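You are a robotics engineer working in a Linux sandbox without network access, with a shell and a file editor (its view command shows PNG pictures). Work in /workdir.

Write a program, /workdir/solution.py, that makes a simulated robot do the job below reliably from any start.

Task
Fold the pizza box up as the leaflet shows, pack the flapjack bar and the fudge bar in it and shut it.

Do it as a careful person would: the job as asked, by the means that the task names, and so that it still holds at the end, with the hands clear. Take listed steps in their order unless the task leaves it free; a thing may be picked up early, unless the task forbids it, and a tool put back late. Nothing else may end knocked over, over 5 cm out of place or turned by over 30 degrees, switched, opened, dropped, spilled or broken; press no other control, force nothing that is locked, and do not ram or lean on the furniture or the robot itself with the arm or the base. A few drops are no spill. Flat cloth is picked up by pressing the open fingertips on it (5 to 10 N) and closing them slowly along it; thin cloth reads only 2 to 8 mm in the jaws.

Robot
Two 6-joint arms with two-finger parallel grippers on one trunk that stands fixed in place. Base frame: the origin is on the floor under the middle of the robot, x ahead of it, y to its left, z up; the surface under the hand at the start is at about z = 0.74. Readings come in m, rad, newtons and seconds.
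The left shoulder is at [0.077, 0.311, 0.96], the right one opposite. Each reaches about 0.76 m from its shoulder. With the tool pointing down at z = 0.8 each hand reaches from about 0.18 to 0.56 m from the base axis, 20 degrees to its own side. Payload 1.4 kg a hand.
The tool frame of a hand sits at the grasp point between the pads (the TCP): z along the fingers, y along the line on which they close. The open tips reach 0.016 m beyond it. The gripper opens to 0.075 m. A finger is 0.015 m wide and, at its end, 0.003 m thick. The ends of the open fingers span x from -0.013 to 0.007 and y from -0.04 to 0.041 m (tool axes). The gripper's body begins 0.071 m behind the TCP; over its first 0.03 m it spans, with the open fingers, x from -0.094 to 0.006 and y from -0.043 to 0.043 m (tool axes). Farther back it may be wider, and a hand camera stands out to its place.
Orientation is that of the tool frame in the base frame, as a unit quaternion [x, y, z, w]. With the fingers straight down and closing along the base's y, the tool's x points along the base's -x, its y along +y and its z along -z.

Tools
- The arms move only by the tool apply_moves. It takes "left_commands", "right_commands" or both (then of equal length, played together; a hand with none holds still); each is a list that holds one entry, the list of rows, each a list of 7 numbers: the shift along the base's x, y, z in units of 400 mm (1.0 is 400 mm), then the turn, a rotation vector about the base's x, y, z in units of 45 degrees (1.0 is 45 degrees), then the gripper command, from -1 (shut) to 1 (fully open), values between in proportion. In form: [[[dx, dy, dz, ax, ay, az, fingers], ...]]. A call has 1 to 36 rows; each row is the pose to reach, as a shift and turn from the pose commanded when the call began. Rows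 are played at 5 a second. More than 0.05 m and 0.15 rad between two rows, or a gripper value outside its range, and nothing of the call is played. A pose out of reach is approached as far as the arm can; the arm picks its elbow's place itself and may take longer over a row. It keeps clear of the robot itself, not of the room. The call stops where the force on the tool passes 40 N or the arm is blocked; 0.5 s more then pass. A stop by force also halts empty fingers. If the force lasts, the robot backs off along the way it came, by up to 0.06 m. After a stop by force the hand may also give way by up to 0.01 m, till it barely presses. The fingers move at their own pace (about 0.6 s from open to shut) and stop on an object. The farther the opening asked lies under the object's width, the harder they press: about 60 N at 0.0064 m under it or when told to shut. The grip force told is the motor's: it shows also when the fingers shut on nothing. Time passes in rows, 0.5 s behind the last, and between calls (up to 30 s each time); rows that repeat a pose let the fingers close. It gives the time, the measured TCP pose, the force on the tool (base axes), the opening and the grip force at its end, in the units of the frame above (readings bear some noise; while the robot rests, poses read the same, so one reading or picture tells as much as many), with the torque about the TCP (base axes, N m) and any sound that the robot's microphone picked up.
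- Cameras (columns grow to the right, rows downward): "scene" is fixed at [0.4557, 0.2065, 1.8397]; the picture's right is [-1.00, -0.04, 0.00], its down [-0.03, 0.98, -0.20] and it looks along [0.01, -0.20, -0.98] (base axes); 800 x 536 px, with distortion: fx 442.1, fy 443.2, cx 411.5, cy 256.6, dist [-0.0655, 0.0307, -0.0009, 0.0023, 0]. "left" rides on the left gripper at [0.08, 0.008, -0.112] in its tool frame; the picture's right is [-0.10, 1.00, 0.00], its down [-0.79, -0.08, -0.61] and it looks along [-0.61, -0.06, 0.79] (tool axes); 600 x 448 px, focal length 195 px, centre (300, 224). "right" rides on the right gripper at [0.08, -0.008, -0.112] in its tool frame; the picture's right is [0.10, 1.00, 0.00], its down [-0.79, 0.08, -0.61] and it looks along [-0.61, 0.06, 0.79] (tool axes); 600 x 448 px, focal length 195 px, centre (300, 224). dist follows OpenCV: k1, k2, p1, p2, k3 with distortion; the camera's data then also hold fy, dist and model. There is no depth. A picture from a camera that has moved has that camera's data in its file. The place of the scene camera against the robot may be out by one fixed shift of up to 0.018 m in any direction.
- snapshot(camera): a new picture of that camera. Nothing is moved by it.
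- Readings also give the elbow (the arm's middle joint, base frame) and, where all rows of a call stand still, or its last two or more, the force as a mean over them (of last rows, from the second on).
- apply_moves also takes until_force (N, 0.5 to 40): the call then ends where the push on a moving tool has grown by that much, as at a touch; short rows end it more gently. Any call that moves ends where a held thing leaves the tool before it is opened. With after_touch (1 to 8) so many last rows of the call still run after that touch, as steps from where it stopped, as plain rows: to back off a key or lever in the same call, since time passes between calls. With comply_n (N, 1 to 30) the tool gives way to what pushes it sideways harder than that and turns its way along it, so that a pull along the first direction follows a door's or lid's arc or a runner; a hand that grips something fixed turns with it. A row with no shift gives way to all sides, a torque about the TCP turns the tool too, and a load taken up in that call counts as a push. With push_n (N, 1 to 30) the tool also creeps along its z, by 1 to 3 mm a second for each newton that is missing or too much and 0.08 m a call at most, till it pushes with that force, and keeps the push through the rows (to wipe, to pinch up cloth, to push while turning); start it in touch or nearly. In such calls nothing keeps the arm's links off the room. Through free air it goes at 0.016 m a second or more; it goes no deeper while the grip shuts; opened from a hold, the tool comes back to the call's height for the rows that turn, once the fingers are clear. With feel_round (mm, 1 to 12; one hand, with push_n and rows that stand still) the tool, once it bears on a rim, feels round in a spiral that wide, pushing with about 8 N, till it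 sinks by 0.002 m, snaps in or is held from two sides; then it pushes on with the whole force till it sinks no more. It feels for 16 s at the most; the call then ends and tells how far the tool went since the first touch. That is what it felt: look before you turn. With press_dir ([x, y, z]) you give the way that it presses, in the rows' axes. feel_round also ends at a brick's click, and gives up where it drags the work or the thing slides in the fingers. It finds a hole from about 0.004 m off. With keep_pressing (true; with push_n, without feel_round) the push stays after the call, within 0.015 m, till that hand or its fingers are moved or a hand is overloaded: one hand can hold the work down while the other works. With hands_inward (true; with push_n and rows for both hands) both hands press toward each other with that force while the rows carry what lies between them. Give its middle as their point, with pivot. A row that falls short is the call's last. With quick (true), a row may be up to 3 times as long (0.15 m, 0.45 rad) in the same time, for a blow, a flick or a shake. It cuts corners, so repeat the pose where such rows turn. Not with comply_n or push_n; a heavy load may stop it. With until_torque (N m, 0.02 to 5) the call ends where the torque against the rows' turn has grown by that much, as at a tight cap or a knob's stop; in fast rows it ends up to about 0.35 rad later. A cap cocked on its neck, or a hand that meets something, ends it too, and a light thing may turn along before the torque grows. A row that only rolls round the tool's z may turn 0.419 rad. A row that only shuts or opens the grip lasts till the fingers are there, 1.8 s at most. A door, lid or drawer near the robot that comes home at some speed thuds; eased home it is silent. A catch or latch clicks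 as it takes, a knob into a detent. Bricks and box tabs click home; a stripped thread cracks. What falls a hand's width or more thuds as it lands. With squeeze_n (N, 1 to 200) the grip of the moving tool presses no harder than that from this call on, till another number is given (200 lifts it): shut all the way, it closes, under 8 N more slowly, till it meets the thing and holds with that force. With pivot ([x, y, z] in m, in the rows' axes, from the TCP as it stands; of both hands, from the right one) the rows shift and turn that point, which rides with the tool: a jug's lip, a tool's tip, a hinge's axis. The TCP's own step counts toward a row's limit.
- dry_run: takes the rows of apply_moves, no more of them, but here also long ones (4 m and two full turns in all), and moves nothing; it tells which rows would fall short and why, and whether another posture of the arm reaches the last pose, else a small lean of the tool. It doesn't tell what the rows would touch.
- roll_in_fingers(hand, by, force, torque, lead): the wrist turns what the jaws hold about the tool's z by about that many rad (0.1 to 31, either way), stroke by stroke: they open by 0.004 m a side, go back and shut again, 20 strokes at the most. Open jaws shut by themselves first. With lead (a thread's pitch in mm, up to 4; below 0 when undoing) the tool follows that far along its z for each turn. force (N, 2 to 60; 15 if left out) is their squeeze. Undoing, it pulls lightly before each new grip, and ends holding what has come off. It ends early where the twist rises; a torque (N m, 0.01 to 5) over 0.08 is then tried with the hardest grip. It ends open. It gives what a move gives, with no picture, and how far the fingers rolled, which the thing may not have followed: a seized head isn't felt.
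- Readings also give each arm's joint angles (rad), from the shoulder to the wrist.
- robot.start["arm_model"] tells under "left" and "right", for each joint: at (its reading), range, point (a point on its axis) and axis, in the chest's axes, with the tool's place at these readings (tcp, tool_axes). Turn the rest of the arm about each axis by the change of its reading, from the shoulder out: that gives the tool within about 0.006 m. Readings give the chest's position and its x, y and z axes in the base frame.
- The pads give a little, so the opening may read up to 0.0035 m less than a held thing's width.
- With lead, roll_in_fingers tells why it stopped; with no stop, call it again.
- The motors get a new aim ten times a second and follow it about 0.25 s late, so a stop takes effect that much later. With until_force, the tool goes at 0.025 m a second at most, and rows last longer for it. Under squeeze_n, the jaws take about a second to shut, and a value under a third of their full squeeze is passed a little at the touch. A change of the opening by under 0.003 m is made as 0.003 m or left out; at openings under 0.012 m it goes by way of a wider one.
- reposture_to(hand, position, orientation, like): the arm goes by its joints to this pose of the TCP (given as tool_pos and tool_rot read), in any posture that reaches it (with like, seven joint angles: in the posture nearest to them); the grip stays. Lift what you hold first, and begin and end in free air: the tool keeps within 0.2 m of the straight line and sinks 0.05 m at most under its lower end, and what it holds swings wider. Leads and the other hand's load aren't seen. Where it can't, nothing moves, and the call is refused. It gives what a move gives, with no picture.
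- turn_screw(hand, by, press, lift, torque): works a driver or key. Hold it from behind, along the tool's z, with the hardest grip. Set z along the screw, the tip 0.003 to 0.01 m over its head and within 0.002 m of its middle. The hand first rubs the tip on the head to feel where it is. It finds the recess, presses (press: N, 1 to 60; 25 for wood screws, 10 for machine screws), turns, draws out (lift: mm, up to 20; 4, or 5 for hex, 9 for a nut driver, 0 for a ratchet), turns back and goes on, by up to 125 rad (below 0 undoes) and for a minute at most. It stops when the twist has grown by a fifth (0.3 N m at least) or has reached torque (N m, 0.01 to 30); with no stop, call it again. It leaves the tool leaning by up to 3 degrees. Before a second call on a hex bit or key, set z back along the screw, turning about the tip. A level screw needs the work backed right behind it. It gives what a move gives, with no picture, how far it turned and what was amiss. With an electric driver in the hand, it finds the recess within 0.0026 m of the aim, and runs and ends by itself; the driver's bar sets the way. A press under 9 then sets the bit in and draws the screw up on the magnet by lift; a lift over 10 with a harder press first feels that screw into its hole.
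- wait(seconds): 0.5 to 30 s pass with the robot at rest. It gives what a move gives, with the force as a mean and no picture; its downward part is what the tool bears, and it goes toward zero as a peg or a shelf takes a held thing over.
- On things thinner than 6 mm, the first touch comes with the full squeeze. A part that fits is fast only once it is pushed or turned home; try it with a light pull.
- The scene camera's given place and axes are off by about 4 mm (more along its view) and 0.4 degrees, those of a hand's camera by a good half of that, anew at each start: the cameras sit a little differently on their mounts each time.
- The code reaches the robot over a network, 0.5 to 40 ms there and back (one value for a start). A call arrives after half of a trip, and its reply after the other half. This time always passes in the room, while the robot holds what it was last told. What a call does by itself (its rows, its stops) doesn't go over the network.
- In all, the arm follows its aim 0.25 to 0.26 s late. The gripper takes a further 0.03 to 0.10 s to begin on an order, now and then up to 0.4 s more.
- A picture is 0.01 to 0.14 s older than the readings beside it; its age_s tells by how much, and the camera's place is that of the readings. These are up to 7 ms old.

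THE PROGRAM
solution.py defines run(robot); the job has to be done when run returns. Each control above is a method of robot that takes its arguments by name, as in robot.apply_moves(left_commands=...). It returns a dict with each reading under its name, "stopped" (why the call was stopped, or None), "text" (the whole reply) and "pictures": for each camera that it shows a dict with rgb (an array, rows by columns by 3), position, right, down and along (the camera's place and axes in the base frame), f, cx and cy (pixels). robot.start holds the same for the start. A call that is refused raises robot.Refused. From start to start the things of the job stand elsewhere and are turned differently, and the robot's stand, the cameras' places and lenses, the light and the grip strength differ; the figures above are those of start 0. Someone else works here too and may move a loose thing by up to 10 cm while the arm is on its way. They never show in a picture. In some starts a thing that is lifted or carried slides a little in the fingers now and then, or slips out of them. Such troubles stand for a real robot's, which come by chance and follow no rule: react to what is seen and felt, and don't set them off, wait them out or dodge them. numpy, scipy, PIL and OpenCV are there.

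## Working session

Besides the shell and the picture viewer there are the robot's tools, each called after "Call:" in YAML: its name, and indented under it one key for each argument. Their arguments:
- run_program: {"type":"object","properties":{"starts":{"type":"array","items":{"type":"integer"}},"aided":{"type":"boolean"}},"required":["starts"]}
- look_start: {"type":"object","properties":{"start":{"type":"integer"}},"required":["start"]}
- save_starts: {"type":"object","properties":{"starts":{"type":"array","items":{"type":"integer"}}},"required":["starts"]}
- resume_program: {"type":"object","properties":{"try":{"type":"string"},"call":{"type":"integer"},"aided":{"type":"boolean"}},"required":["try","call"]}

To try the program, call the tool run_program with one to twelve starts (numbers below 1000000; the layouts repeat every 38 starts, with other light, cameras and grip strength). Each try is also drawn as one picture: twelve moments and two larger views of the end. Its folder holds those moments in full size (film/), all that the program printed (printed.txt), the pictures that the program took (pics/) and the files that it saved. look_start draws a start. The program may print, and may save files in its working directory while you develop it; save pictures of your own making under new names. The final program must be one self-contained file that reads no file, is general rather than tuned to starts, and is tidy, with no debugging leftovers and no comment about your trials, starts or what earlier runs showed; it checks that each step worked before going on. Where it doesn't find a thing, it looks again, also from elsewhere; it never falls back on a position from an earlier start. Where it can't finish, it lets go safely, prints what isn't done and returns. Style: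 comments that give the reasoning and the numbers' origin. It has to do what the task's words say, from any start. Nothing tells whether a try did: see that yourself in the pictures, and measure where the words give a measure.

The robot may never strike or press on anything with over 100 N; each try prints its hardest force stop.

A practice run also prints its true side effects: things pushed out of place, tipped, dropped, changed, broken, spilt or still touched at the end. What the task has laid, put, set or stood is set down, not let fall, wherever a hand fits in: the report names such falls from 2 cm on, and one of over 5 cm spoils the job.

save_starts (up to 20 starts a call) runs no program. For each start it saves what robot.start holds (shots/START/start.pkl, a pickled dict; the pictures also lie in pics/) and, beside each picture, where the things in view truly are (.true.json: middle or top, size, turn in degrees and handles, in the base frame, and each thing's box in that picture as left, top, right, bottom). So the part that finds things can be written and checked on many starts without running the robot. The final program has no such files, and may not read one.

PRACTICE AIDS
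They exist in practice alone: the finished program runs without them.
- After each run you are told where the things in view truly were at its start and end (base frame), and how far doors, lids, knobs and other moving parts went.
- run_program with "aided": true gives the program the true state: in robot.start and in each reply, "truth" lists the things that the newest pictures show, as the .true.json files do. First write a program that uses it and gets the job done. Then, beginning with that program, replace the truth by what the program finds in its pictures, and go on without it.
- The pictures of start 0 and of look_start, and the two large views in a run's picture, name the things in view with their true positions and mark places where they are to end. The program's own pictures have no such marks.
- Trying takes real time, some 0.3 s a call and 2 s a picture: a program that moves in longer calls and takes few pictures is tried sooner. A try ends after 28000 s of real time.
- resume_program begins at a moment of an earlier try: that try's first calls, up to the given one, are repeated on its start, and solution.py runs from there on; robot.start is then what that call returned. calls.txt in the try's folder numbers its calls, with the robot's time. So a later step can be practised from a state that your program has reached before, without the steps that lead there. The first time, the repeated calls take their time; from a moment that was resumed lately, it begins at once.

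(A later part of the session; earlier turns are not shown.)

View /workdir/view/a.jpg

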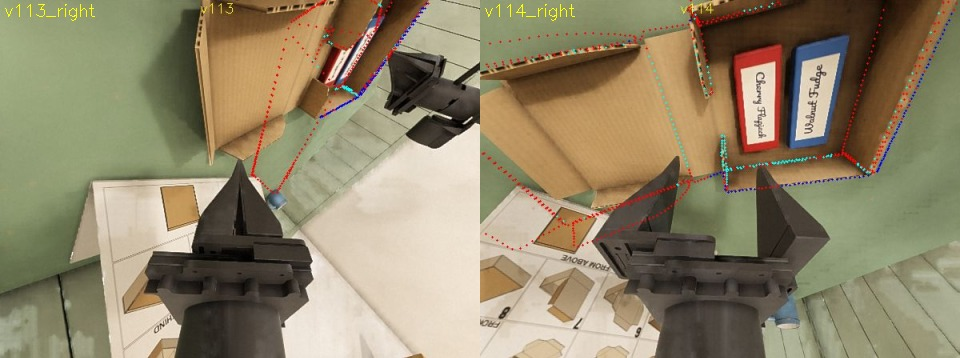

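Call:
run_program:
  starts: [20,21,28,30,31,32,33,34,35,36,37,0]
  aided: true

```text
start 20: the program ran to its end; ended at 1301 s after 573 calls; force stops 1, the hardest at 40 N; side effects: none; picture: runs/084_start20/film.png
truly, at the start (base frame, m): pizza box middle [0.354, -0.17, 0.741], turned 173.0 degrees; flapjack bar middle [0.369, 0.093, 0.748], turned 178.0 degrees; pizza box inside top [0.354, -0.172, 0.743], turned 173.0 degrees; fudge bar middle [0.511, 0.202, 0.748], turned 54.0 degrees; pizza box back wall middle [0.339, -0.287, 0.741], turned to -0.0 degrees (shut 90.0, open 0.0); pizza box right side middle [0.242, -0.156, 0.741], turned to 0.0 degrees (shut 90.0, open 0.0); pizza box right back ear middle [0.227, -0.272, 0.741], turned to 0.0 degrees (shut 90.0, open 0.0); pizza box left side middle [0.466, -0.184, 0.741], turned to 0.0 degrees (shut 90.0, open 0.0); pizza box left back ear middle [0.451, -0.301, 0.741], turned to 0.0 degrees (shut 90.0, open 0.0); pizza box front wall middle [0.369, -0.053, 0.741], turned to -0.0 degrees (shut 90.0, open 0.0); pizza box lid middle [0.325, -0.399, 0.741], turned to 0.0 degrees (shut 90.0, open 0.0); pizza box right front ear middle [0.257, -0.039, 0.741], turned to -0.0 degrees (shut 90.0, open 0.0); pizza box wall top middle [0.373, -0.023, 0.741], turned to -0.0 degrees (shut 90.0, open 0.0); pizza box right lid wing middle [0.222, -0.39, 0.741], turned to 0.0 degrees (shut 90.0, open 0.0); pizza box left front ear middle [0.481, -0.068, 0.741], turned to -0.0 degrees (shut 90.0, open 0.0); pizza box left lid wing middle [0.426, -0.416, 0.741], turned to 0.0 degrees (shut 90.0, open 0.0)
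truly, at the end (base frame, m): pizza box middle [0.447, -0.007, 0.741], turned 180.0 degrees; flapjack bar middle [0.446, -0.043, 0.751], turned -180.0 degrees; pizza box inside top [0.447, -0.008, 0.743], turned 180.0 degrees; fudge bar middle [0.447, 0.023, 0.751], turned -1.0 degrees; pizza box right back ear middle [0.389, -0.094, 0.768], turned to 90.8 degrees (shut 90.0, open 0.0); pizza box back wall middle [0.447, -0.099, 0.768], turned to 87.7 degrees (shut 90.0, open 0.0); pizza box wall top middle [0.447, 0.082, 0.795], turned to 78.1 degrees (shut 90.0, open 0.0); pizza box front wall middle [0.447, 0.085, 0.768], turned to 89.6 degrees (shut 90.0, open 0.0); pizza box inner wall middle [0.447, 0.078, 0.77], turned to 101.0 degrees (shut 90.0, open 0.0); pizza box lid flap middle [0.447, 0.073, 0.773], turned to 87.6 degrees (shut 90.0, open 0.0); pizza box right lid wing middle [0.365, -0.01, 0.774], turned to 90.5 degrees (shut 90.0, open 0.0); pizza box right side middle [0.36, -0.007, 0.768], turned to 89.6 degrees (shut 90.0, open 0.0); pizza box lid middle [0.447, -0.014, 0.795], turned to 92.2 degrees (shut 90.0, open 0.0)
truly, parts that move: pizza box back wall turns from 90 (shut) to 0 (open) degrees: -0 at the start, -0.8 to 90.5 on the way, 87.7 at the end; pizza box right side turns from 90 (shut) to 0 (open) degrees: 0 at the start, 0 to 139.7 on the way, 89.6 at the end; pizza box right back ear turns from 90 (shut) to 0 (open) degrees: 0 at the start, -10.4 to 161.7 on the way, 90.8 at the end; pizza box left side turns from 90 (shut) to 0 (open) degrees: 0 at the start, 0 to 139.8 on the way, 89.5 at the end; pizza box left back ear turns from 90 (shut) to 0 (open) degrees: 0 at the start, -10.6 to 157.5 on the way, 89.6 at the end; pizza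 box front wall turns from 90 (shut) to 0 (open) degrees: -0 at the start, -0.3 to 92.4 on the way, 89.6 at the end; pizza box lid turns from 90 (shut) to 0 (open) degrees: 0 at the start, -2.9 to 92.2 on the way, 92.2 at the end; pizza box right front ear turns from 90 (shut) to 0 (open) degrees: -0 at the start, -10.4 to 148.6 on the way, 89.6 at the end
The box is folded, packed and shut.

start 21: the program ran to its end; ended at 1399 s after 602 calls; force stops 1, the hardest at 40 N; side effects: none; picture: runs/084_start21/film.png
truly, at the start (base frame, m): pizza box middle [0.404, -0.072, 0.741], turned 124.0 degrees; flapjack bar middle [0.61, 0.226, 0.748], turned -43.0 degrees; pizza box inside top [0.403, -0.073, 0.743], turned 124.0 degrees; fudge bar middle [0.703, 0.018, 0.748], turned -155.0 degrees; pizza box back wall middle [0.306, -0.138, 0.741], turned to -0.0 degrees (shut 90.0, open 0.0); pizza box right back ear middle [0.244, -0.044, 0.741], turned to 0.0 degrees (shut 90.0, open 0.0); pizza box right side middle [0.341, 0.022, 0.741], turned to 0.0 degrees (shut 90.0, open 0.0); pizza box left back ear middle [0.37, -0.232, 0.741], turned to 0.0 degrees (shut 90.0, open 0.0); pizza box lid middle [0.212, -0.202, 0.741], turned to 0.0 degrees (shut 90.0, open 0.0); pizza box left side middle [0.468, -0.166, 0.741], turned to 0.0 degrees (shut 90.0, open 0.0); pizza box right lid wing middle [0.152, -0.118, 0.741], turned to 0.0 degrees (shut 90.0, open 0.0); pizza box left lid wing middle [0.267, -0.289, 0.741], turned to 0.0 degrees (shut 90.0, open 0.0); pizza box front wall middle [0.502, -0.006, 0.741], turned to -0.0 degrees (shut 90.0, open 0.0); pizza box right front ear middle [0.439, 0.087, 0.741], turned to -0.0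 degrees (shut 90.0, open 0.0); pizza box wall top middle [0.527, 0.01, 0.741], turned to -0.0 degrees (shut 90.0, open 0.0); pizza box left front ear middle [0.565, -0.1, 0.741], turned to -0.0 degrees (shut 90.0, open 0.0)
truly, at the end (base frame, m): pizza box middle [0.44, 0.01, 0.741], turned 179.0 degrees; flapjack bar middle [0.472, 0.006, 0.751], turned -91.0 degrees; pizza box inside top [0.44, 0.008, 0.743], turned 179.0 degrees; fudge bar middle [0.403, 0.006, 0.751], turned 90.0 degrees; pizza box wall top middle [0.441, 0.098, 0.795], turned to 78.4 degrees (shut 90.0, open 0.0); pizza box right back ear middle [0.381, -0.077, 0.768], turned to 90.7 degrees (shut 90.0, open 0.0); pizza box front wall middle [0.441, 0.102, 0.768], turned to 89.6 degrees (shut 90.0, open 0.0); pizza box inner wall middle [0.441, 0.095, 0.77], turned to 100.7 degrees (shut 90.0, open 0.0); pizza box lid flap middle [0.441, 0.09, 0.766], turned to 86.1 degrees (shut 90.0, open 0.0); pizza box back wall middle [0.438, -0.082, 0.768], turned to 88.3 degrees (shut 90.0, open 0.0); leaflet middle [0.661, -0.369, 0.873], turned -140.0 degrees; pizza box right side middle [0.353, 0.011, 0.768], turned to 89.6 degrees (shut 90.0, open 0.0); pizza box right lid wing middle [0.357, 0.007, 0.77], turned to 89.0 degrees (shut 90.0, open 0.0)
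truly, parts that move: pizza box back wall turns from 90 (shut) to 0 (open) degrees: -0 at the start, -0.5 to 90.5 on the way, 88.3 at the end; pizza box right back ear turns from 90 (shut) to 0 (open) degrees: 0 at the start, -5.2 to 163.5 on the way, 90.7 at the end; pizza box right side turns from 90 (shut) to 0 (open) degrees: 0 at the start, 0 to 137.2 on the way, 89.6 at the end; pizza box left back ear turns from 90 (shut) to 0 (open) degrees: 0 at the start, -13.2 to 162 on the way, 90.5 at the end; pizza box lid turns from 90 (shut) to 0 (open) degrees: 0 at the start, -1.1 to 93.8 on the way, 93.8 at the end; pizza box left side turns from 90 (shut) to 0 (open) degrees: 0 at the start, 0 to 141.1 on the way, 89.6 at the end; pizza box right lid wing turns from 90 (shut) to 0 (open) degrees: 0 at the start, 0 to 150.6 on the way, 89 at the end; pizza box left lid wing turns from 90 (shut) to 0 (open) degrees: 0 at the start, 0 to 151.1 on the way, 88.3 at the end
The box is folded, packed and shut.

start 28: the program ran to its end; ended at 1257 s after 551 calls; force stops 1, the hardest at 40 N; side effects: none; picture: runs/084_start28/film.png
truly, at the start (base frame, m): pizza box middle [0.397, -0.239, 0.741], turned 145.0 degrees; flapjack bar middle [0.535, 0.074, 0.748], turned 81.0 degrees; pizza box inside top [0.396, -0.24, 0.743], turned 145.0 degrees; fudge bar middle [0.677, -0.158, 0.748], turned 107.0 degrees; pizza box right back ear middle [0.237, -0.27, 0.741], turned to 0.0 degrees (shut 90.0, open 0.0); pizza box back wall middle [0.329, -0.336, 0.741], turned to -0.0 degrees (shut 90.0, open 0.0); pizza box right side middle [0.305, -0.174, 0.741], turned to 0.0 degrees (shut 90.0, open 0.0); pizza box right lid wing middle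 [0.178, -0.372, 0.741], turned to 0.0 degrees (shut 90.0, open 0.0); pizza box lid middle [0.264, -0.428, 0.741], turned to 0.0 degrees (shut 90.0, open 0.0); pizza box left back ear middle [0.422, -0.4, 0.741], turned to 0.0 degrees (shut 90.0, open 0.0); pizza box right front ear middle [0.372, -0.078, 0.741], turned to -0.0 degrees (shut 90.0, open 0.0); pizza box left side middle [0.49, -0.304, 0.741], turned to 0.0 degrees (shut 90.0, open 0.0); pizza box front wall middle [0.465, -0.142, 0.741], turned to -0.0 degrees (shut 90.0, open 0.0); pizza box left lid wing middle [0.346, -0.49, 0.741], turned to 0.0 degrees (shut 90.0, open 0.0); pizza box wall top middle [0.482, -0.118, 0.741], turned to -0.0 degrees (shut 90.0, open 0.0); pizza box inner wall middle [0.499, -0.094, 0.741], turned to -0.0 degrees (shut 90.0, open 0.0)
truly, at the end (base frame, m): pizza box middle [0.439, -0.017, 0.741], turned 178.0 degrees; flapjack bar middle [0.438, -0.052, 0.751], turned 177.0 degrees; pizza box inside top [0.439, -0.019, 0.743], turned 178.0 degrees; fudge bar middle [0.441, 0.016, 0.751], turned -1.0 degrees; leaflet middle [0.56, -0.519, 0.873], turned -136.0 degrees; pizza box right back ear middle [0.379, -0.104, 0.768], turned to 89.5 degrees (shut 90.0, open 0.0); pizza box back wall middle [0.436, -0.11, 0.768], turned to 87.6 degrees (shut 90.0, open 0.0); pizza box wall top middle [0.441, 0.071, 0.795], turned to 80.3 degrees (shut 90.0, open 0.0); pizza box front wall middle [0.441, 0.074, 0.768], turned to 89.5 degrees (shut 90.0, open 0.0); pizza box inner wall middle [0.441, 0.067, 0.77], turned to 98.8 degrees (shut 90.0, open 0.0); pizza box lid flap middle [0.441, 0.063, 0.773], turned to 87.5 degrees (shut 90.0, open 0.0); pizza box right lid wing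 middle [0.357, -0.018, 0.774], turned to 90.0 degrees (shut 90.0, open 0.0); pizza box right side middle [0.352, -0.015, 0.768], turned to 89.5 degrees (shut 90.0, open 0.0); pizza box lid middle [0.438, -0.024, 0.795], turned to 92.2 degrees (shut 90.0, open 0.0)
truly, parts that move: pizza box right back ear turns from 90 (shut) to 0 (open) degrees: 0 at the start, -8.6 to 160 on the way, 89.5 at the end; pizza box back wall turns from 90 (shut) to 0 (open) degrees: -0 at the start, -0.2 to 90.5 on the way, 87.6 at the end; pizza box right side turns from 90 (shut) to 0 (open) degrees: 0 at the start, 0 to 138.8 on the way, 89.5 at the end; pizza box right lid wing turns from 90 (shut) to 0 (open) degrees: 0 at the start, 0 to 156.1 on the way, 90 at the end; pizza box lid turns from 90 (shut) to 0 (open) degrees: 0 at the start, -8.8 to 92.2 on the way, 92.2 at the end; pizza box left back ear turns from 90 (shut) to 0 (open) degrees: 0 at the start, -11.7 to 159.6 on the way, 89.5 at the end; pizza box right front ear turns from 90 (shut) to 0 (open) degrees: -0 at the start, -8.6 to 150.6 on the way, 89.6 at the end; pizza box left side turns from 90 (shut) to 0 (open) degrees: 0 at the start, 0 to 140.6 on the way, 89.5 at the end
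The box is folded, packed and shut.

start 30: the program ran to its end; ended at 1248 s after 532 calls; force stops 0; side effects: none; picture: runs/084_start30/film.png
truly, at the start (base frame, m): pizza box middle [0.334, -0.205, 0.741], turned 115.0 degrees; flapjack bar middle [0.423, 0.124, 0.748], turned 145.0 degrees; pizza box inside top [0.332, -0.205, 0.743], turned 115.0 degrees; fudge bar middle [0.568, 0.081, 0.748], turned 155.0 degrees; pizza box back wall middle [0.226, -0.254, 0.741], turned to -0.0 degrees (shut 90.0, open 0.0); pizza box left side middle [0.381, -0.307, 0.741], turned to 0.0 degrees (shut 90.0, open 0.0); pizza box right side middle [0.286, -0.102, 0.741], turned to 0.0 degrees (shut 90.0, open 0.0); pizza box front wall middle [0.441, -0.155, 0.741], turned to -0.0 degrees (shut 90.0, open 0.0); pizza box left back ear middle [0.274, -0.356, 0.741], turned to 0.0 degrees (shut 90.0, open 0.0); pizza box right back ear middle [0.18, -0.151, 0.741], turned to 0.0 degrees (shut 90.0, open 0.0); pizza box wall top middle [0.468, -0.143, 0.741], turned to -0.0 degrees (shut 90.0, open 0.0); pizza box left front ear middle [0.488, -0.258, 0.741], turned to -0.0 degrees (shut 90.0, open 0.0); pizza box right front ear middle [0.393, -0.053, 0.741], turned to -0.0 degrees (shut 90.0, open 0.0); pizza box inner wall middle [0.495, -0.13, 0.741], turned to -0.0 degrees (shut 90.0, open 0.0); leaflet middle [0.446, -0.456, 0.873], turned -141.0 degrees; pizza box lid middle [0.124, -0.301, 0.741], turned to 0.0 degrees (shut 90.0, open 0.0)
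truly, at the end (base frame, m): pizza box middle [0.428, 0.078, 0.741], turned 172.0 degrees; flapjack bar middle [0.423, 0.043, 0.751], turned 171.0 degrees; pizza box inside top [0.428, 0.077, 0.743], turned 172.0 degrees; fudge bar middle [0.429, 0.112, 0.751], turned 173.0 degrees; leaflet middle [0.446, -0.458, 0.873], turned -142.0 degrees; pizza box wall top middle [0.44, 0.166, 0.795], turned to 87.6 degrees (shut 90.0, open 0.0); pizza box front wall middle [0.44, 0.169, 0.768], turned to 89.5 degrees (shut 90.0, open 0.0); pizza box inner wall middle [0.439, 0.162, 0.769], turned to 91.6 degrees (shut 90.0, open 0.0); pizza box lid flap middle [0.438, 0.158, 0.766], turned to 85.6 degrees (shut 90.0, open 0.0); pizza box right side middle [0.342, 0.09, 0.768], turned to 89.6 degrees (shut 90.0, open 0.0); pizza box right lid wing middle [0.346, 0.085, 0.77], turned to 89.9 degrees (shut 90.0, open 0.0); pizza box lid middle [0.427, 0.072, 0.791], turned to 94.2 degrees (shut 90.0, open 0.0); pizza box right back ear middle [0.359, -0.001, 0.768], turned to 90.0 degrees (shut 90.0, open 0.0); pizza box back wall middle [0.415, -0.013, 0.768], turned to 88.0 degrees (shut 90.0, open 0.0)
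truly, parts that move: pizza box back wall turns from 90 (shut) to 0 (open) degrees: -0 at the start, -0.9 to 90.5 on the way, 88 at the end; pizza box left side turns from 90 (shut) to 0 (open) degrees: 0 at the start, 0 to 142.1 on the way, 89.6 at the end; pizza box right side turns from 90 (shut) to 0 (open) degrees: 0 at the start, 0 to 143.5 on the way, 89.6 at the end; pizza box front wall turns from 90 (shut) to 0 (open) degrees: -0 at the start, -0.1 to 91.3 on the way, 89.5 at the end; pizza box left back ear turns from 90 (shut) to 0 (open) degrees: 0 at the start, -15.9 to 161.4 on the way, 89.5 at the end; pizza box right back ear turns from 90 (shut) to 0 (open) degrees: 0 at the start, -20 to 164.7 on the way, 90 at the end; pizza box wall top turns from 90 (shut) to 0 (open) degrees: -0 at the start, -0 to 88.9 on the way, 87.6 at the end; pizza box left front ear turns from 90 (shut) to 0 (open) degrees: -0 at the start, -16 to 143.8 on the way, 89.6 at the end
The box is folded, packed and shut.

start 31: the program ran to its end; ended at 1155 s after 529 calls; force stops 0; side effects: stall flapjack on the floor; picture: runs/084_start31/film.png
truly, at the start (base frame, m): pizza box middle [0.436, -0.156, 0.741], turned 109.0 degrees; flapjack bar middle [0.579, 0.079, 0.748], turned -151.0 degrees; pizza box inside top [0.434, -0.156, 0.743], turned 109.0 degrees; fudge bar middle [0.662, -0.033, 0.748], turned -43.0 degrees; pizza box back wall middle [0.324, -0.195, 0.741], turned to -0.0 degrees (shut 90.0, open 0.0); pizza box left back ear middle [0.362, -0.301, 0.741], turned to 0.0 degrees (shut 90.0, open 0.0); pizza box right back ear middle [0.288, -0.088, 0.741], turned to 0.0 degrees (shut 90.0, open 0.0); pizza box lid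 middle [0.217, -0.232, 0.741], turned to 0.0 degrees (shut 90.0, open 0.0); pizza box left side middle [0.473, -0.263, 0.741], turned to -0.0 degrees (shut 90.0, open 0.0); pizza box right side middle [0.399, -0.049, 0.741], turned to 0.0 degrees (shut 90.0, open 0.0); pizza box left lid wing middle [0.248, -0.33, 0.741], turned to 0.0 degrees (shut 90.0, open 0.0); pizza box right lid wing middle [0.18, -0.136, 0.741], turned to 0.0 degrees (shut 90.0, open 0.0); pizza box front wall middle [0.548, -0.117, 0.741], turned to -0.0 degrees (shut 90.0, open 0.0); pizza box left front ear middle [0.584, -0.224, 0.741], turned to -0.0 degrees (shut 90.0, open 0.0); pizza box wall top middle [0.576, -0.107, 0.741], turned to -0.0 degrees (shut 90.0, open 0.0); pizza box right front ear middle [0.51, -0.011, 0.741], turned to -0.0 degrees (shut 90.0, open 0.0)
truly, at the end (base frame, m): pizza box middle [0.461, -0.01, 0.741], turned 180.0 degrees; flapjack bar middle [0.5, 0.464, 0.008], turned -32.0 degrees; pizza box inside top [0.461, -0.011, 0.743], turned 180.0 degrees; fudge bar middle [0.63, 0.187, 0.748], turned 8.0 degrees; pizza box lid flap middle [0.46, -0.297, 0.872], turned to 68.2 degrees (shut 90.0, open 0.0); pizza box right lid wing middle [0.378, -0.216, 0.829], turned to 89.3 degrees (shut 90.0, open 0.0); pizza box lid middle [0.46, -0.224, 0.809], turned to -1.0 degrees (shut 90.0, open 0.0); pizza box left lid wing middle [0.543, -0.217, 0.829], turned to 88.8 degrees (shut 90.0, open 0.0); pizza box right back ear middle [0.403, -0.096, 0.769], turned to 93.1 degrees (shut 90.0, open 0.0); pizza box back wall middle [0.461, -0.124, 0.755], turned to 29.4 degrees (shut 90.0, open 0.0); pizza box wall top middle [0.462, 0.079, 0.795], turned to 82.5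 degrees (shut 90.0, open 0.0); pizza box front wall middle [0.462, 0.082, 0.768], turned to 89.5 degrees (shut 90.0, open 0.0); leaflet middle [0.651, -0.434, 0.873], turned -114.0 degrees; pizza box inner wall middle [0.462, 0.075, 0.769], turned to 96.6 degrees (shut 90.0, open 0.0); pizza box left back ear middle [0.519, -0.098, 0.769], turned to 91.2 degrees (shut 90.0, open 0.0); pizza box right side middle [0.374, -0.009, 0.768], turned to 88.8 degrees (shut 90.0, open 0.0)
truly, parts that move: pizza box back wall turns from 90 (shut) to 0 (open) degrees: -0 at the start, -1.2 to 80.1 on the way, 29.4 at the end; pizza box left back ear turns from 90 (shut) to 0 (open) degrees: 0 at the start, -8.4 to 158.9 on the way, 91.2 at the end; pizza box right back ear turns from 90 (shut) to 0 (open) degrees: 0 at the start, -9.6 to 162.3 on the way, 93.1 at the end; pizza box lid turns from 90 (shut) to 0 (open) degrees: 0 at the start, -1 to 6.5 on the way, -1 at the end; pizza box left side turns from 90 (shut) to 0 (open) degrees: -0 at the start, -0 to 138.7 on the way, 88.8 at the end; pizza box right side turns from 90 (shut) to 0 (open) degrees: 0 at the start, 0 to 139.3 on the way, 88.8 at the end; pizza box left lid wing turns from 90 (shut) to 0 (open) degrees: 0 at the start, 0 to 149 on the way, 88.8 at the end; pizza box right lid wing turns from 90 (shut) to 0 (open) degrees: 0 at the start, 0 to 152.1 on the way, 89.3 at the end
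Not done: pack the flapjack, and what follows it.

start 32: the program ran to its end; ended at 1413 s after 590 calls; force stops 0; side effects: none; picture: runs/084_start32/film.png
truly, at the start (base frame, m): pizza box middle [0.399, -0.108, 0.741], turned 104.0 degrees; flapjack bar middle [0.511, 0.172, 0.748], turned 45.0 degrees; pizza box inside top [0.397, -0.109, 0.743], turned 104.0 degrees; fudge bar middle [0.67, 0.117, 0.748], turned -12.0 degrees; pizza box back wall middle [0.284, -0.137, 0.741], turned to -0.0 degrees (shut 90.0, open 0.0); pizza box left back ear middle [0.312, -0.247, 0.741], turned to 0.0 degrees (shut 90.0, open 0.0); pizza box right back ear middle [0.257, -0.027, 0.741], turned to 0.0 degrees (shut 90.0, open 0.0); pizza box lid middle [0.174, -0.164, 0.741], turned to 0.0 degrees (shut 90.0, open 0.0); pizza box left side middle [0.426, -0.218, 0.741], turned to -0.0 degrees (shut 90.0, open 0.0); pizza box right side middle [0.371, 0.001, 0.741], turned to 0.0 degrees (shut 90.0, open 0.0); pizza box left lid wing middle [0.196, -0.265, 0.741], turned to 0.0 degrees (shut 90.0, open 0.0); pizza box right lid wing middle [0.146, -0.065, 0.741], turned to 0.0 degrees (shut 90.0, open 0.0); pizza box front wall middle [0.514, -0.08, 0.741], turned to -0.0 degrees (shut 90.0, open 0.0); pizza box left front ear middle [0.54, -0.19, 0.741], turned to -0.0 degrees (shut 90.0, open 0.0); pizza box wall top middle [0.543, -0.073, 0.741], turned to -0.0 degrees (shut 90.0, open 0.0); pizza box right front ear middle [0.485, 0.03, 0.741], turned to -0.0 degrees (shut 90.0, open 0.0)
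truly, at the end (base frame, m): pizza box middle [0.46, -0.017, 0.741], turned 172.0 degrees; flapjack bar middle [0.427, -0.02, 0.751], turned -99.0 degrees; pizza box inside top [0.46, -0.019, 0.743], turned 172.0 degrees; fudge bar middle [0.495, -0.03, 0.751], turned -98.0 degrees; pizza box right back ear middle [0.39, -0.094, 0.768], turned to 93.8 degrees (shut 90.0, open 0.0); pizza box back wall middle [0.446, -0.108, 0.768], turned to 88.9 degrees (shut 90.0, open 0.0); pizza box wall top middle [0.473, 0.071, 0.795], turned to 79.0 degrees (shut 90.0, open 0.0); pizza box front wall middle [0.473, 0.074, 0.768], turned to 89.6 degrees (shut 90.0, open 0.0); pizza box inner wall middle [0.472, 0.067, 0.77], turned to 100.1 degrees (shut 90.0, open 0.0); pizza box lid flap middle [0.472, 0.063, 0.766], turned to 86.8 degrees (shut 90.0, open 0.0); pizza box right lid wing middle [0.378, -0.008, 0.77], turned to 89.5 degrees (shut 90.0, open 0.0); pizza box right side middle [0.374, -0.004, 0.768], turned to 89.7 degrees (shut 90.0, open 0.0); pizza box lid middle [0.459, -0.023, 0.791], turned to 93.2 degrees (shut 90.0, open 0.0)
truly, parts that move: pizza box back wall turns from 90 (shut) to 0 (open) degrees: -0 at the start, -0.9 to 90.6 on the way, 88.9 at the end; pizza box left back ear turns from 90 (shut) to 0 (open) degrees: 0 at the start, -10.9 to 169.3 on the way, 95.4 at the end; pizza box right back ear turns from 90 (shut) to 0 (open) degrees: 0 at the start, -14.3 to 161.3 on the way, 93.8 at the end; pizza box lid turns from 90 (shut) to 0 (open) degrees: 0 at the start, -1.3 to 93.2 on the way, 93.2 at the end; pizza box left side turns from 90 (shut) to 0 (open) degrees: -0 at the start, -0 to 140 on the way, 89.8 at the end; pizza box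 right side turns from 90 (shut) to 0 (open) degrees: 0 at the start, 0 to 141.5 on the way, 89.7 at the end; pizza box left lid wing turns from 90 (shut) to 0 (open) degrees: 0 at the start, 0 to 156.4 on the way, 88.1 at the end; pizza box right lid wing turns from 90 (shut) to 0 (open) degrees: 0 at the start, 0 to 155.4 on the way, 89.5 at the end
The box is folded, packed and shut.

start 33: the program ran to its end; ended at 1508 s after 656 calls; force stops 2, the hardest at 40 N; side effects: none; picture: runs/084_start33/film.png
truly, at the start (base frame, m): pizza box middle [0.396, -0.158, 0.741], turned 116.0 degrees; flapjack bar middle [0.558, 0.104, 0.748], turned -144.0 degrees; pizza box inside top [0.395, -0.158, 0.743], turned 116.0 degrees; fudge bar middle [0.66, 0.07, 0.748], turned -165.0 degrees; pizza box back wall middle [0.29, -0.209, 0.741], turned to -0.0 degrees (shut 90.0, open 0.0); pizza box left side middle [0.445, -0.26, 0.741], turned to 0.0 degrees (shut 90.0, open 0.0); pizza box left back ear middle [0.339, -0.31, 0.741], turned to 0.0 degrees (shut 90.0, open 0.0); pizza box right side middle [0.348, -0.055, 0.741], turned to 0.0 degrees (shut 90.0, open 0.0); pizza box right back ear middle [0.242, -0.106, 0.741], turned to 0.0 degrees (shut 90.0, open 0.0); pizza box lid middle [0.188, -0.257, 0.741], turned to 0.0 degrees (shut 90.0, open 0.0); pizza box front wall middle [0.503, -0.107, 0.741], turned to -0.0 degrees (shut 90.0, open 0.0); pizza box left lid wing middle [0.229, -0.352, 0.741], turned to 0.0 degrees (shut 90.0, open 0.0); pizza box left front ear middle [0.551, -0.209, 0.741], turned to -0.0 degrees (shut 90.0, open 0.0); pizza box wall top middle [0.53, -0.094, 0.741], turned to -0.0 degrees (shut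 90.0, open 0.0); leaflet middle [0.642, -0.299, 0.873], turned -138.0 degrees; pizza box right lid wing middle [0.14, -0.166, 0.741], turned to 0.0 degrees (shut 90.0, open 0.0)
truly, at the end (base frame, m): pizza box middle [0.284, -0.182, 0.741], turned 172.0 degrees; flapjack bar middle [0.252, -0.183, 0.751], turned 82.0 degrees; pizza box inside top [0.283, -0.184, 0.743], turned 172.0 degrees; fudge bar middle [0.665, 0.241, 0.748], turned -138.0 degrees; pizza box lid flap middle [0.244, -0.471, 0.872], turned to 57.1 degrees (shut 90.0, open 0.0); pizza box left lid wing middle [0.337, -0.399, 0.829], turned to 90.5 degrees (shut 90.0, open 0.0); pizza box lid middle [0.255, -0.394, 0.809], turned to -0.8 degrees (shut 90.0, open 0.0); pizza box right lid wing middle [0.175, -0.377, 0.829], turned to 90.5 degrees (shut 90.0, open 0.0); pizza box back wall middle [0.268, -0.296, 0.755], turned to 29.3 degrees (shut 90.0, open 0.0); pizza box left back ear middle [0.329, -0.275, 0.769], turned to 94.6 degrees (shut 90.0, open 0.0); pizza box right back ear middle [0.215, -0.258, 0.768], turned to 96.8 degrees (shut 90.0, open 0.0); pizza box left side middle [0.37, -0.194, 0.768], turned to 89.0 degrees (shut 90.0, open 0.0); pizza box right side middle [0.197, -0.171, 0.768], turned to 89.3 degrees (shut 90.0, open 0.0); pizza box wall top middle [0.295, -0.095, 0.795], turned to 84.8 degrees (shut 90.0, open 0.0); pizza box inner wall middle [0.295, -0.098, 0.769], turned to 94.4 degrees (shut 90.0, open 0.0); pizza box front wall middle [0.296, -0.091, 0.768], turned to 89.5 degrees (shut 90.0, open 0.0)
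truly, parts that move: pizza box back wall turns from 90 (shut) to 0 (open) degrees: -0 at the start, -0.9 to 78.1 on the way, 29.3 at the end; pizza box left side turns from 90 (shut) to 0 (open) degrees: 0 at the start, 0 to 142.4 on the way, 89 at the end; pizza box left back ear turns from 90 (shut) to 0 (open) degrees: 0 at the start, -17 to 168.9 on the way, 94.6 at the end; pizza box right side turns from 90 (shut) to 0 (open) degrees: 0 at the start, 0 to 139 on the way, 89.3 at the end; pizza box right back ear turns from 90 (shut) to 0 (open) degrees: 0 at the start, -9 to 172 on the way, 96.8 at the end; pizza box lid turns from 90 (shut) to 0 (open) degrees: 0 at the start, -8.4 to 5.4 on the way, -0.8 at the end; pizza box front wall turns from 90 (shut) to 0 (open) degrees: -0 at the start, -1 to 92.5 on the way, 89.5 at the end; pizza box left lid wing turns from 90 (shut) to 0 (open) degrees: 0 at the start, 0 to 152.7 on the way, 90.5 at the end
Not done: pack the fudge, and what follows it.

start 34: the program ran to its end; ended at 1312 s after 591 calls; force stops 1, the hardest at 40 N; side effects: none; picture: runs/084_start34/film.png
truly, at the start (base frame, m): pizza box middle [0.268, -0.172, 0.741], turned 151.0 degrees; flapjack bar middle [0.586, 0.119, 0.748], turned -119.0 degrees; pizza box inside top [0.267, -0.173, 0.743], turned 151.0 degrees; fudge bar middle [0.607, -0.099, 0.748], turned 18.0 degrees; pizza box left side middle [0.367, -0.226, 0.741], turned to 0.0 degrees (shut 90.0, open 0.0); pizza box left back ear middle [0.311, -0.329, 0.741], turned to 0.0 degrees (shut 90.0, open 0.0); pizza box back wall middle [0.211, -0.276, 0.741], turned to -0.0 degrees (shut 90.0, open 0.0); pizza box left front ear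 middle [0.424, -0.123, 0.741], turned to -0.0 degrees (shut 90.0, open 0.0); pizza box front wall middle [0.325, -0.068, 0.741], turned to -0.0 degrees (shut 90.0, open 0.0); pizza box right side middle [0.169, -0.118, 0.741], turned to 0.0 degrees (shut 90.0, open 0.0); pizza box left lid wing middle [0.246, -0.427, 0.741], turned to 0.0 degrees (shut 90.0, open 0.0); pizza box wall top middle [0.339, -0.042, 0.741], turned to -0.0 degrees (shut 90.0, open 0.0); pizza box lid middle [0.157, -0.375, 0.741], turned to 0.0 degrees (shut 90.0, open 0.0); pizza box inner wall middle [0.353, -0.016, 0.741], turned to -0.0 degrees (shut 90.0, open 0.0); leaflet middle [0.574, -0.401, 0.873], turned -133.0 degrees; pizza box right front ear middle [0.225, -0.014, 0.741], turned to -0.0 degrees (shut 90.0, open 0.0)
truly, at the end (base frame, m): pizza box middle [0.45, 0.009, 0.741], turned 169.0 degrees; flapjack bar middle [0.461, 0.047, 0.751], turned 168.0 degrees; pizza box inside top [0.45, 0.008, 0.743], turned 169.0 degrees; fudge bar middle [0.455, -0.028, 0.751], turned -11.0 degrees; leaflet middle [0.58, -0.405, 0.873], turned -132.0 degrees; pizza box wall top middle [0.466, 0.096, 0.795], turned to 78.7 degrees (shut 90.0, open 0.0); pizza box right back ear middle [0.378, -0.067, 0.768], turned to 90.3 degrees (shut 90.0, open 0.0); pizza box back wall middle [0.433, -0.082, 0.768], turned to 88.2 degrees (shut 90.0, open 0.0); pizza box front wall middle [0.467, 0.1, 0.768], turned to 89.6 degrees (shut 90.0, open 0.0); pizza box inner wall middle [0.466, 0.093, 0.77], turned to 100.4 degrees (shut 90.0, open 0.0); pizza box lid flap middle [0.465, 0.088, 0.766], turned to 85.9 degrees (shut 90.0, open 0.0); pizza box right side middle [0.365, 0.025, 0.768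], turned to 89.6 degrees (shut 90.0, open 0.0); pizza box right lid wing middle [0.368, 0.021, 0.77], turned to 88.6 degrees (shut 90.0, open 0.0)
truly, parts that move: pizza box left side turns from 90 (shut) to 0 (open) degrees: 0 at the start, 0 to 141.2 on the way, 89.6 at the end; pizza box left back ear turns from 90 (shut) to 0 (open) degrees: 0 at the start, -13.5 to 172 on the way, 90.5 at the end; pizza box back wall turns from 90 (shut) to 0 (open) degrees: -0 at the start, -1 to 90.5 on the way, 88.2 at the end; pizza box left front ear turns from 90 (shut) to 0 (open) degrees: -0 at the start, -13.5 to 145.5 on the way, 89.6 at the end; pizza box front wall turns from 90 (shut) to 0 (open) degrees: -0 at the start, -0.2 to 91.1 on the way, 89.6 at the end; pizza box right side turns from 90 (shut) to 0 (open) degrees: 0 at the start, 0 to 140.6 on the way, 89.6 at the end; pizza box left lid wing turns from 90 (shut) to 0 (open) degrees: 0 at the start, 0 to 152.8 on the way, 89.7 at the end; pizza box wall top turns from 90 (shut) to 0 (open) degrees: -0 at the start, -0.3 to 80.3 on the way, 78.7 at the end
The box is folded, packed and shut.

start 35: the program ran to its end; ended at 1678 s after 762 calls; force stops 5, the hardest at 42 N; side effects: none; picture: runs/084_start35/film.png
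truly, at the start (base frame, m): pizza box middle [0.505, -0.211, 0.741], turned 168.0 degrees; flapjack bar middle [0.442, 0.086, 0.748], turned -58.0 degrees; pizza box inside top [0.505, -0.213, 0.743], turned 168.0 degrees; fudge bar middle [0.543, 0.187, 0.748], turned -178.0 degrees; pizza box right back ear middle [0.371, -0.304, 0.741], turned to 0.0 degrees (shut 90.0, open 0.0); pizza box right side middle [0.394, -0.189, 0.741], turned to 0.0 degrees (shut 90.0, open 0.0); pizza box back wall middle [0.481, -0.327, 0.741], turned to -0.0 degrees (shut 90.0, open 0.0); pizza box right lid wing middle [0.357, -0.421, 0.741], turned to 0.0 degrees (shut 90.0, open 0.0); pizza box right front ear middle [0.418, -0.073, 0.741], turned to -0.0 degrees (shut 90.0, open 0.0); pizza box lid middle [0.458, -0.438, 0.741], turned to 0.0 degrees (shut 90.0, open 0.0); pizza box front wall middle [0.529, -0.095, 0.741], turned to -0.0 degrees (shut 90.0, open 0.0); pizza box wall top middle [0.535, -0.066, 0.741], turned to -0.0 degrees (shut 90.0, open 0.0); pizza box left back ear middle [0.592, -0.349, 0.741], turned to 0.0 degrees (shut 90.0, open 0.0); pizza box left side middle [0.616, -0.234, 0.741], turned to 0.0 degrees (shut 90.0, open 0.0); pizza box inner wall middle [0.541, -0.037, 0.741], turned to -0.0 degrees (shut 90.0, open 0.0); pizza box left lid wing middle [0.558, -0.462, 0.741], turned to 0.0 degrees (shut 90.0, open 0.0)
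truly, at the end (base frame, m): pizza box middle [0.462, 0.0, 0.741], turned 179.0 degrees; flapjack bar middle [0.461, -0.035, 0.751], turned -1.0 degrees; fudge bar middle [0.462, 0.032, 0.751], turned 178.0 degrees; pizza box right back ear middle [0.403, -0.087, 0.768], turned to 89.6 degrees (shut 90.0, open 0.0); pizza box wall top middle [0.463, 0.088, 0.795], turned to 78.3 degrees (shut 90.0, open 0.0); pizza box back wall middle [0.46, -0.092, 0.768], turned to 89.9 degrees (shut 90.0, open 0.0); pizza box front wall middle [0.463, 0.092, 0.768], turned to 89.6 degrees (shut 90.0, open 0.0); pizza box inner wall middle [0.463, 0.085, 0.77], turned to 100.8 degrees (shut 90.0, open 0.0); pizza box lid flap middle [0.463, 0.081, 0.766], turned to 87.9 degrees (shut 90.0, open 0.0); pizza box right side middle [0.375, 0.002, 0.768], turned to 89.5 degrees (shut 90.0, open 0.0); pizza box right lid wing middle [0.379, -0.001, 0.77], turned to 88.8 degrees (shut 90.0, open 0.0)
truly, parts that move: pizza box right back ear turns from 90 (shut) to 0 (open) degrees: 0 at the start, -12.2 to 156.5 on the way, 89.6 at the end; pizza box right side turns from 90 (shut) to 0 (open) degrees: 0 at the start, 0 to 140.6 on the way, 89.5 at the end; pizza box back wall turns from 90 (shut) to 0 (open) degrees: -0 at the start, -3.1 to 90.5 on the way, 89.9 at the end; pizza box right lid wing turns from 90 (shut) to 0 (open) degrees: 0 at the start, 0 to 151.8 on the way, 88.8 at the end; pizza box right front ear turns from 90 (shut) to 0 (open) degrees: -0 at the start, -12.2 to 148.8 on the way, 89.6 at the end; pizza box lid turns from 90 (shut) to 0 (open) degrees: 0 at the start, -5.6 to 92.3 on the way, 92.3 at the end; pizza box front wall turns from 90 (shut) to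 0 (open) degrees: -0 at the start, -0.1 to 91.2 on the way, 89.6 at the end; pizza box wall top turns from 90 (shut) to 0 (open) degrees: -0 at the start, -0.2 to 79.4 on the way, 78.3 at the end
The box is folded, packed and shut.

start 36: the program ran to its end; ended at 1679 s after 740 calls; force stops 5, the hardest at 40 N; side effects: none; picture: runs/084_start36/film.png
truly, at the start (base frame, m): pizza box middle [0.255, -0.121, 0.741], turned 132.0 degrees; flapjack bar middle [0.485, 0.116, 0.748], turned -30.0 degrees; pizza box inside top [0.254, -0.122, 0.743], turned 132.0 degrees; fudge bar middle [0.537, -0.071, 0.748], turned 82.0 degrees; pizza box left side middle [0.331, -0.205, 0.741], turned to 0.0 degrees (shut 90.0, open 0.0); pizza box left front ear middle [0.418, -0.126, 0.741], turned to -0.0 degrees (shut 90.0, open 0.0); pizza box left back ear middle [0.244, -0.284, 0.741], turned to 0.0 degrees (shut 90.0, open 0.0); pizza box front wall middle [0.342, -0.042, 0.741], turned to -0.0 degrees (shut 90.0, open 0.0); pizza box back wall middle [0.167, -0.201, 0.741], turned to -0.0 degrees (shut 90.0, open 0.0); pizza box wall top middle [0.364, -0.021, 0.741], turned to -0.0 degrees (shut 90.0, open 0.0); leaflet middle [0.52, -0.393, 0.873], turned -145.0 degrees; pizza box inner wall middle [0.386, -0.002, 0.741], turned to -0.0 degrees (shut 90.0, open 0.0); pizza box right side middle [0.179, -0.038, 0.741], turned to 0.0 degrees (shut 90.0, open 0.0); pizza box left lid wing middle [0.151, -0.355, 0.741], turned to 0.0 degrees (shut 90.0, open 0.0); pizza box right front ear middle [0.265, 0.041, 0.741], turned to -0.0 degrees (shut 90.0, open 0.0); pizza box lid middle [0.084, -0.277, 0.741], turned to 0.0 degrees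 (shut 90.0, open 0.0)
truly, at the end (base frame, m): pizza box middle [0.439, 0.054, 0.741], turned 172.0 degrees; flapjack bar middle [0.445, 0.087, 0.751], turned -8.0 degrees; pizza box inside top [0.439, 0.052, 0.743], turned 172.0 degrees; fudge bar middle [0.635, 0.237, 0.748], turned 117.0 degrees; pizza box lid flap middle [0.398, -0.236, 0.866], turned to 62.8 degrees (shut 90.0, open 0.0); pizza box right lid wing middle [0.328, -0.142, 0.825], turned to 88.4 degrees (shut 90.0, open 0.0); leaflet middle [0.52, -0.393, 0.873], turned -145.0 degrees; pizza box lid middle [0.409, -0.16, 0.805], turned to -1.2 degrees (shut 90.0, open 0.0); pizza box left lid wing middle [0.492, -0.165, 0.825], turned to 88.1 degrees (shut 90.0, open 0.0); pizza box wall top middle [0.452, 0.142, 0.795], turned to 78.1 degrees (shut 90.0, open 0.0); pizza box front wall middle [0.452, 0.145, 0.768], turned to 89.6 degrees (shut 90.0, open 0.0); pizza box inner wall middle [0.451, 0.138, 0.77], turned to 101.0 degrees (shut 90.0, open 0.0); pizza box right side middle [0.353, 0.066, 0.768], turned to 88.7 degrees (shut 90.0, open 0.0); pizza box back wall middle [0.423, -0.06, 0.754], turned to 27.9 degrees (shut 90.0, open 0.0); pizza box right back ear middle [0.37, -0.025, 0.769], turned to 90.3 degrees (shut 90.0, open 0.0)
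truly, parts that move: pizza box left side turns from 90 (shut) to 0 (open) degrees: 0 at the start, 0 to 140.5 on the way, 88.9 at the end; pizza box left front ear turns from 90 (shut) to 0 (open) degrees: -0 at the start, -12.2 to 146.3 on the way, 89.6 at the end; pizza box left back ear turns from 90 (shut) to 0 (open) degrees: 0 at the start, -12.2 to 159 on the way, 91.5 at the end; pizza box front wall turns from 90 (shut) to 0 (open) degrees: -0 at the start, -0.8 to 91 on the way, 89.6 at the end; pizza box back wall turns from 90 (shut) to 0 (open) degrees: -0 at the start, -0.8 to 77.9 on the way, 27.9 at the end; pizza box wall top turns from 90 (shut) to 0 (open) degrees: -0 at the start, -0.6 to 79.8 on the way, 78.1 at the end; pizza box inner wall turns from 90 (shut) to 0 (open) degrees: -0 at the start, -0.1 to 129.5 on the way, 101 at the end; pizza box right side turns from 90 (shut) to 0 (open) degrees: 0 at the start, 0 to 139 on the way, 88.7 at the end
Not done: pack the fudge, and what follows it.

start 37: the program ran to its end; ended at 1154 s after 507 calls; force stops 1, the hardest at 40 N; side effects: none; picture: runs/084_start37/film.png
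truly, at the start (base frame, m): pizza box middle [0.47, -0.183, 0.741], turned 143.0 degrees; flapjack bar middle [0.44, 0.118, 0.748], turned -70.0 degrees; pizza box inside top [0.469, -0.184, 0.743], turned 143.0 degrees; fudge bar middle [0.584, 0.145, 0.748], turned 30.0 degrees; pizza box lid flap middle [0.265, -0.454, 0.741], turned to 0.0 degrees (shut 90.0, open 0.0); pizza box left lid wing middle [0.41, -0.432, 0.741], turned to 0.0 degrees (shut 90.0, open 0.0); pizza box lid middle [0.33, -0.367, 0.741], turned to 0.0 degrees (shut 90.0, open 0.0); pizza box right front ear middle [0.45, -0.021, 0.741], turned to -0.0 degrees (shut 90.0, open 0.0); pizza box right side middle [0.379, -0.114, 0.741], turned to 0.0 degrees (shut 90.0, open 0.0); pizza box right lid wing middle [0.246, -0.308, 0.741], turned to 0.0 degrees (shut 90.0, open 0.0); pizza box left back ear middle [0.489, -0.345, 0.741], turned to 0.0 degrees (shut 90.0, open 0.0); pizza box back wall middle [0.398, -0.277, 0.741], turned to -0.0 degrees (shut 90.0, open 0.0); pizza box wall top middle [0.559, -0.065, 0.741], turned to -0.0 degrees (shut 90.0, open 0.0); pizza box front wall middle [0.541, -0.088, 0.741], turned to -0.0 degrees (shut 90.0, open 0.0); pizza box inner wall middle [0.577, -0.041, 0.741], turned to -0.0 degrees (shut 90.0, open 0.0); pizza box right back ear middle [0.309, -0.208, 0.741], turned to 0.0 degrees (shut 90.0, open 0.0)
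truly, at the end (base frame, m): pizza box middle [0.434, 0.006, 0.741], turned 180.0 degrees; flapjack bar middle [0.435, -0.03, 0.751], turned 1.0 degrees; pizza box inside top [0.434, 0.004, 0.743], turned 180.0 degrees; fudge bar middle [0.438, 0.037, 0.751], turned -1.0 degrees; pizza box wall top middle [0.434, 0.094, 0.795], turned to 89.5 degrees (shut 90.0, open 0.0); pizza box right back ear middle [0.376, -0.081, 0.768], turned to 92.9 degrees (shut 90.0, open 0.0); pizza box front wall middle [0.434, 0.098, 0.768], turned to 89.5 degrees (shut 90.0, open 0.0); pizza box inner wall middle [0.434, 0.09, 0.768], turned to 89.8 degrees (shut 90.0, open 0.0); pizza box lid flap middle [0.434, 0.086, 0.767], turned to 87.2 degrees (shut 90.0, open 0.0); pizza box back wall middle [0.433, -0.086, 0.768], turned to 89.1 degrees (shut 90.0, open 0.0); pizza box right side middle [0.347, 0.006, 0.768], turned to 89.7 degrees (shut 90.0, open 0.0); pizza box right lid wing middle [0.352, 0.003, 0.771], turned to 90.7 degrees (shut 90.0, open 0.0)
truly, parts that move: pizza box lid flap turns from 90 (shut) to 0 (open) degrees: 0 at the start, 0 to 133.1 on the way, 87.2 at the end; pizza box left lid wing turns from 90 (shut) to 0 (open) degrees: 0 at the start, 0 to 151 on the way, 88.1 at the end; pizza box lid turns from 90 (shut) to 0 (open) degrees: 0 at the start, -14.7 to 93.7 on the way, 92.8 at the end; pizza box right front ear turns from 90 (shut) to 0 (open) degrees: -0 at the start, -17.5 to 154.7 on the way, 89.6 at the end; pizza box right side turns from 90 (shut) to 0 (open) degrees: 0 at the start, 0 to 142.6 on the way, 89.7 at the end; pizza box right lid wing turns from 90 (shut) to 0 (open) degrees: 0 at the start, 0 to 155.9 on the way, 90.7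 at the end; pizza box left back ear turns from 90 (shut) to 0 (open) degrees: 0 at the start, -10.7 to 155.7 on the way, 89.8 at the end; pizza box back wall turns from 90 (shut) to 0 (open) degrees: -0 at the start, -0.9 to 90.5 on the way, 89.1 at the end
The box is folded, packed and shut.

start 0: the program ran to its end; ended at 1228 s after 560 calls; force stops 1, the hardest at 40 N; side effects: none; picture: runs/084_start0/film.png
truly, at the start (base frame, m): pizza box middle [0.442, -0.146, 0.741], turned 143.0 degrees; flapjack bar middle [0.533, 0.101, 0.748], turned 121.0 degrees; pizza box inside top [0.441, -0.148, 0.743], turned 143.0 degrees; fudge bar middle [0.609, 0.224, 0.748], turned 173.0 degrees; pizza box right side middle [0.352, -0.077, 0.741], turned to 0.0 degrees (shut 90.0, open 0.0); pizza box right back ear middle [0.281, -0.171, 0.741], turned to 0.0 degrees (shut 90.0, open 0.0); pizza box back wall middle [0.37, -0.24, 0.741], turned to -0.0 degrees (shut 90.0, open 0.0); pizza box right front ear middle [0.424, 0.016, 0.741], turned to -0.0 degrees (shut 90.0, open 0.0); pizza box right lid wing middle [0.218, -0.27, 0.741], turned to 0.0 degrees (shut 90.0, open 0.0); pizza box lid middle [0.301, -0.33, 0.741], turned to 0.0 degrees (shut 90.0, open 0.0); pizza box front wall middle [0.514, -0.052, 0.741], turned to -0.0 degrees (shut 90.0, open 0.0); pizza box wall top middle [0.532, -0.029, 0.741], turned to -0.0 degrees (shut 90.0, open 0.0); pizza box left back ear middle [0.46, -0.308, 0.741], turned to 0.0 degrees (shut 90.0, open 0.0); pizza box left side middle [0.532, -0.215, 0.741], turned to 0.0 degrees (shut 90.0, open 0.0); pizza box inner wall middle [0.55, -0.005, 0.741], turned to -0.0 degrees (shut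 90.0, open 0.0); pizza box left lid wing middle [0.381, -0.395, 0.741], turned to 0.0 degrees (shut 90.0, open 0.0)
truly, at the end (base frame, m): pizza box middle [0.423, 0.027, 0.741], turned 180.0 degrees; flapjack bar middle [0.457, 0.023, 0.751], turned 88.0 degrees; pizza box inside top [0.423, 0.026, 0.743], turned 180.0 degrees; fudge bar middle [0.387, 0.028, 0.751], turned 90.0 degrees; leaflet middle [0.592, -0.429, 0.873], turned -138.0 degrees; pizza box wall top middle [0.424, 0.116, 0.795], turned to 78.7 degrees (shut 90.0, open 0.0); pizza box front wall middle [0.424, 0.119, 0.768], turned to 89.6 degrees (shut 90.0, open 0.0); pizza box inner wall middle [0.424, 0.112, 0.77], turned to 100.4 degrees (shut 90.0, open 0.0); pizza box lid flap middle [0.424, 0.108, 0.766], turned to 85.5 degrees (shut 90.0, open 0.0); pizza box right back ear middle [0.366, -0.061, 0.768], turned to 89.5 degrees (shut 90.0, open 0.0); pizza box back wall middle [0.423, -0.065, 0.768], turned to 87.9 degrees (shut 90.0, open 0.0); pizza box right side middle [0.337, 0.028, 0.768], turned to 89.6 degrees (shut 90.0, open 0.0); pizza box right lid wing middle [0.341, 0.023, 0.77], turned to 89.0 degrees (shut 90.0, open 0.0); pizza box lid middle [0.423, 0.02, 0.791], turned to 94.3 degrees (shut 90.0, open 0.0)
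truly, parts that move: pizza box right side turns from 90 (shut) to 0 (open) degrees: 0 at the start, 0 to 137 on the way, 89.6 at the end; pizza box right back ear turns from 90 (shut) to 0 (open) degrees: 0 at the start, -5 to 158.9 on the way, 89.5 at the end; pizza box back wall turns from 90 (shut) to 0 (open) degrees: -0 at the start, -0.4 to 90.5 on the way, 87.9 at the end; pizza box right front ear turns from 90 (shut) to 0 (open) degrees: -0 at the start, -5 to 148 on the way, 89.6 at the end; pizza box right lid wing turns from 90 (shut) to 0 (open) degrees: 0 at the start, 0 to 155.5 on the way, 89 at the end; pizza box lid turns from 90 (shut) to 0 (open) degrees: 0 at the start, -2.2 to 94.3 on the way, 94.3 at the end; pizza box front wall turns from 90 (shut) to 0 (open) degrees: -0 at the start, -0.1 to 93 on the way, 89.6 at the end; pizza box wall top turns from 90 (shut) to 0 (open) degrees: -0 at the start, -0 to 80.1 on the way, 78.7 at the end
The box is folded, packed and shut.
```

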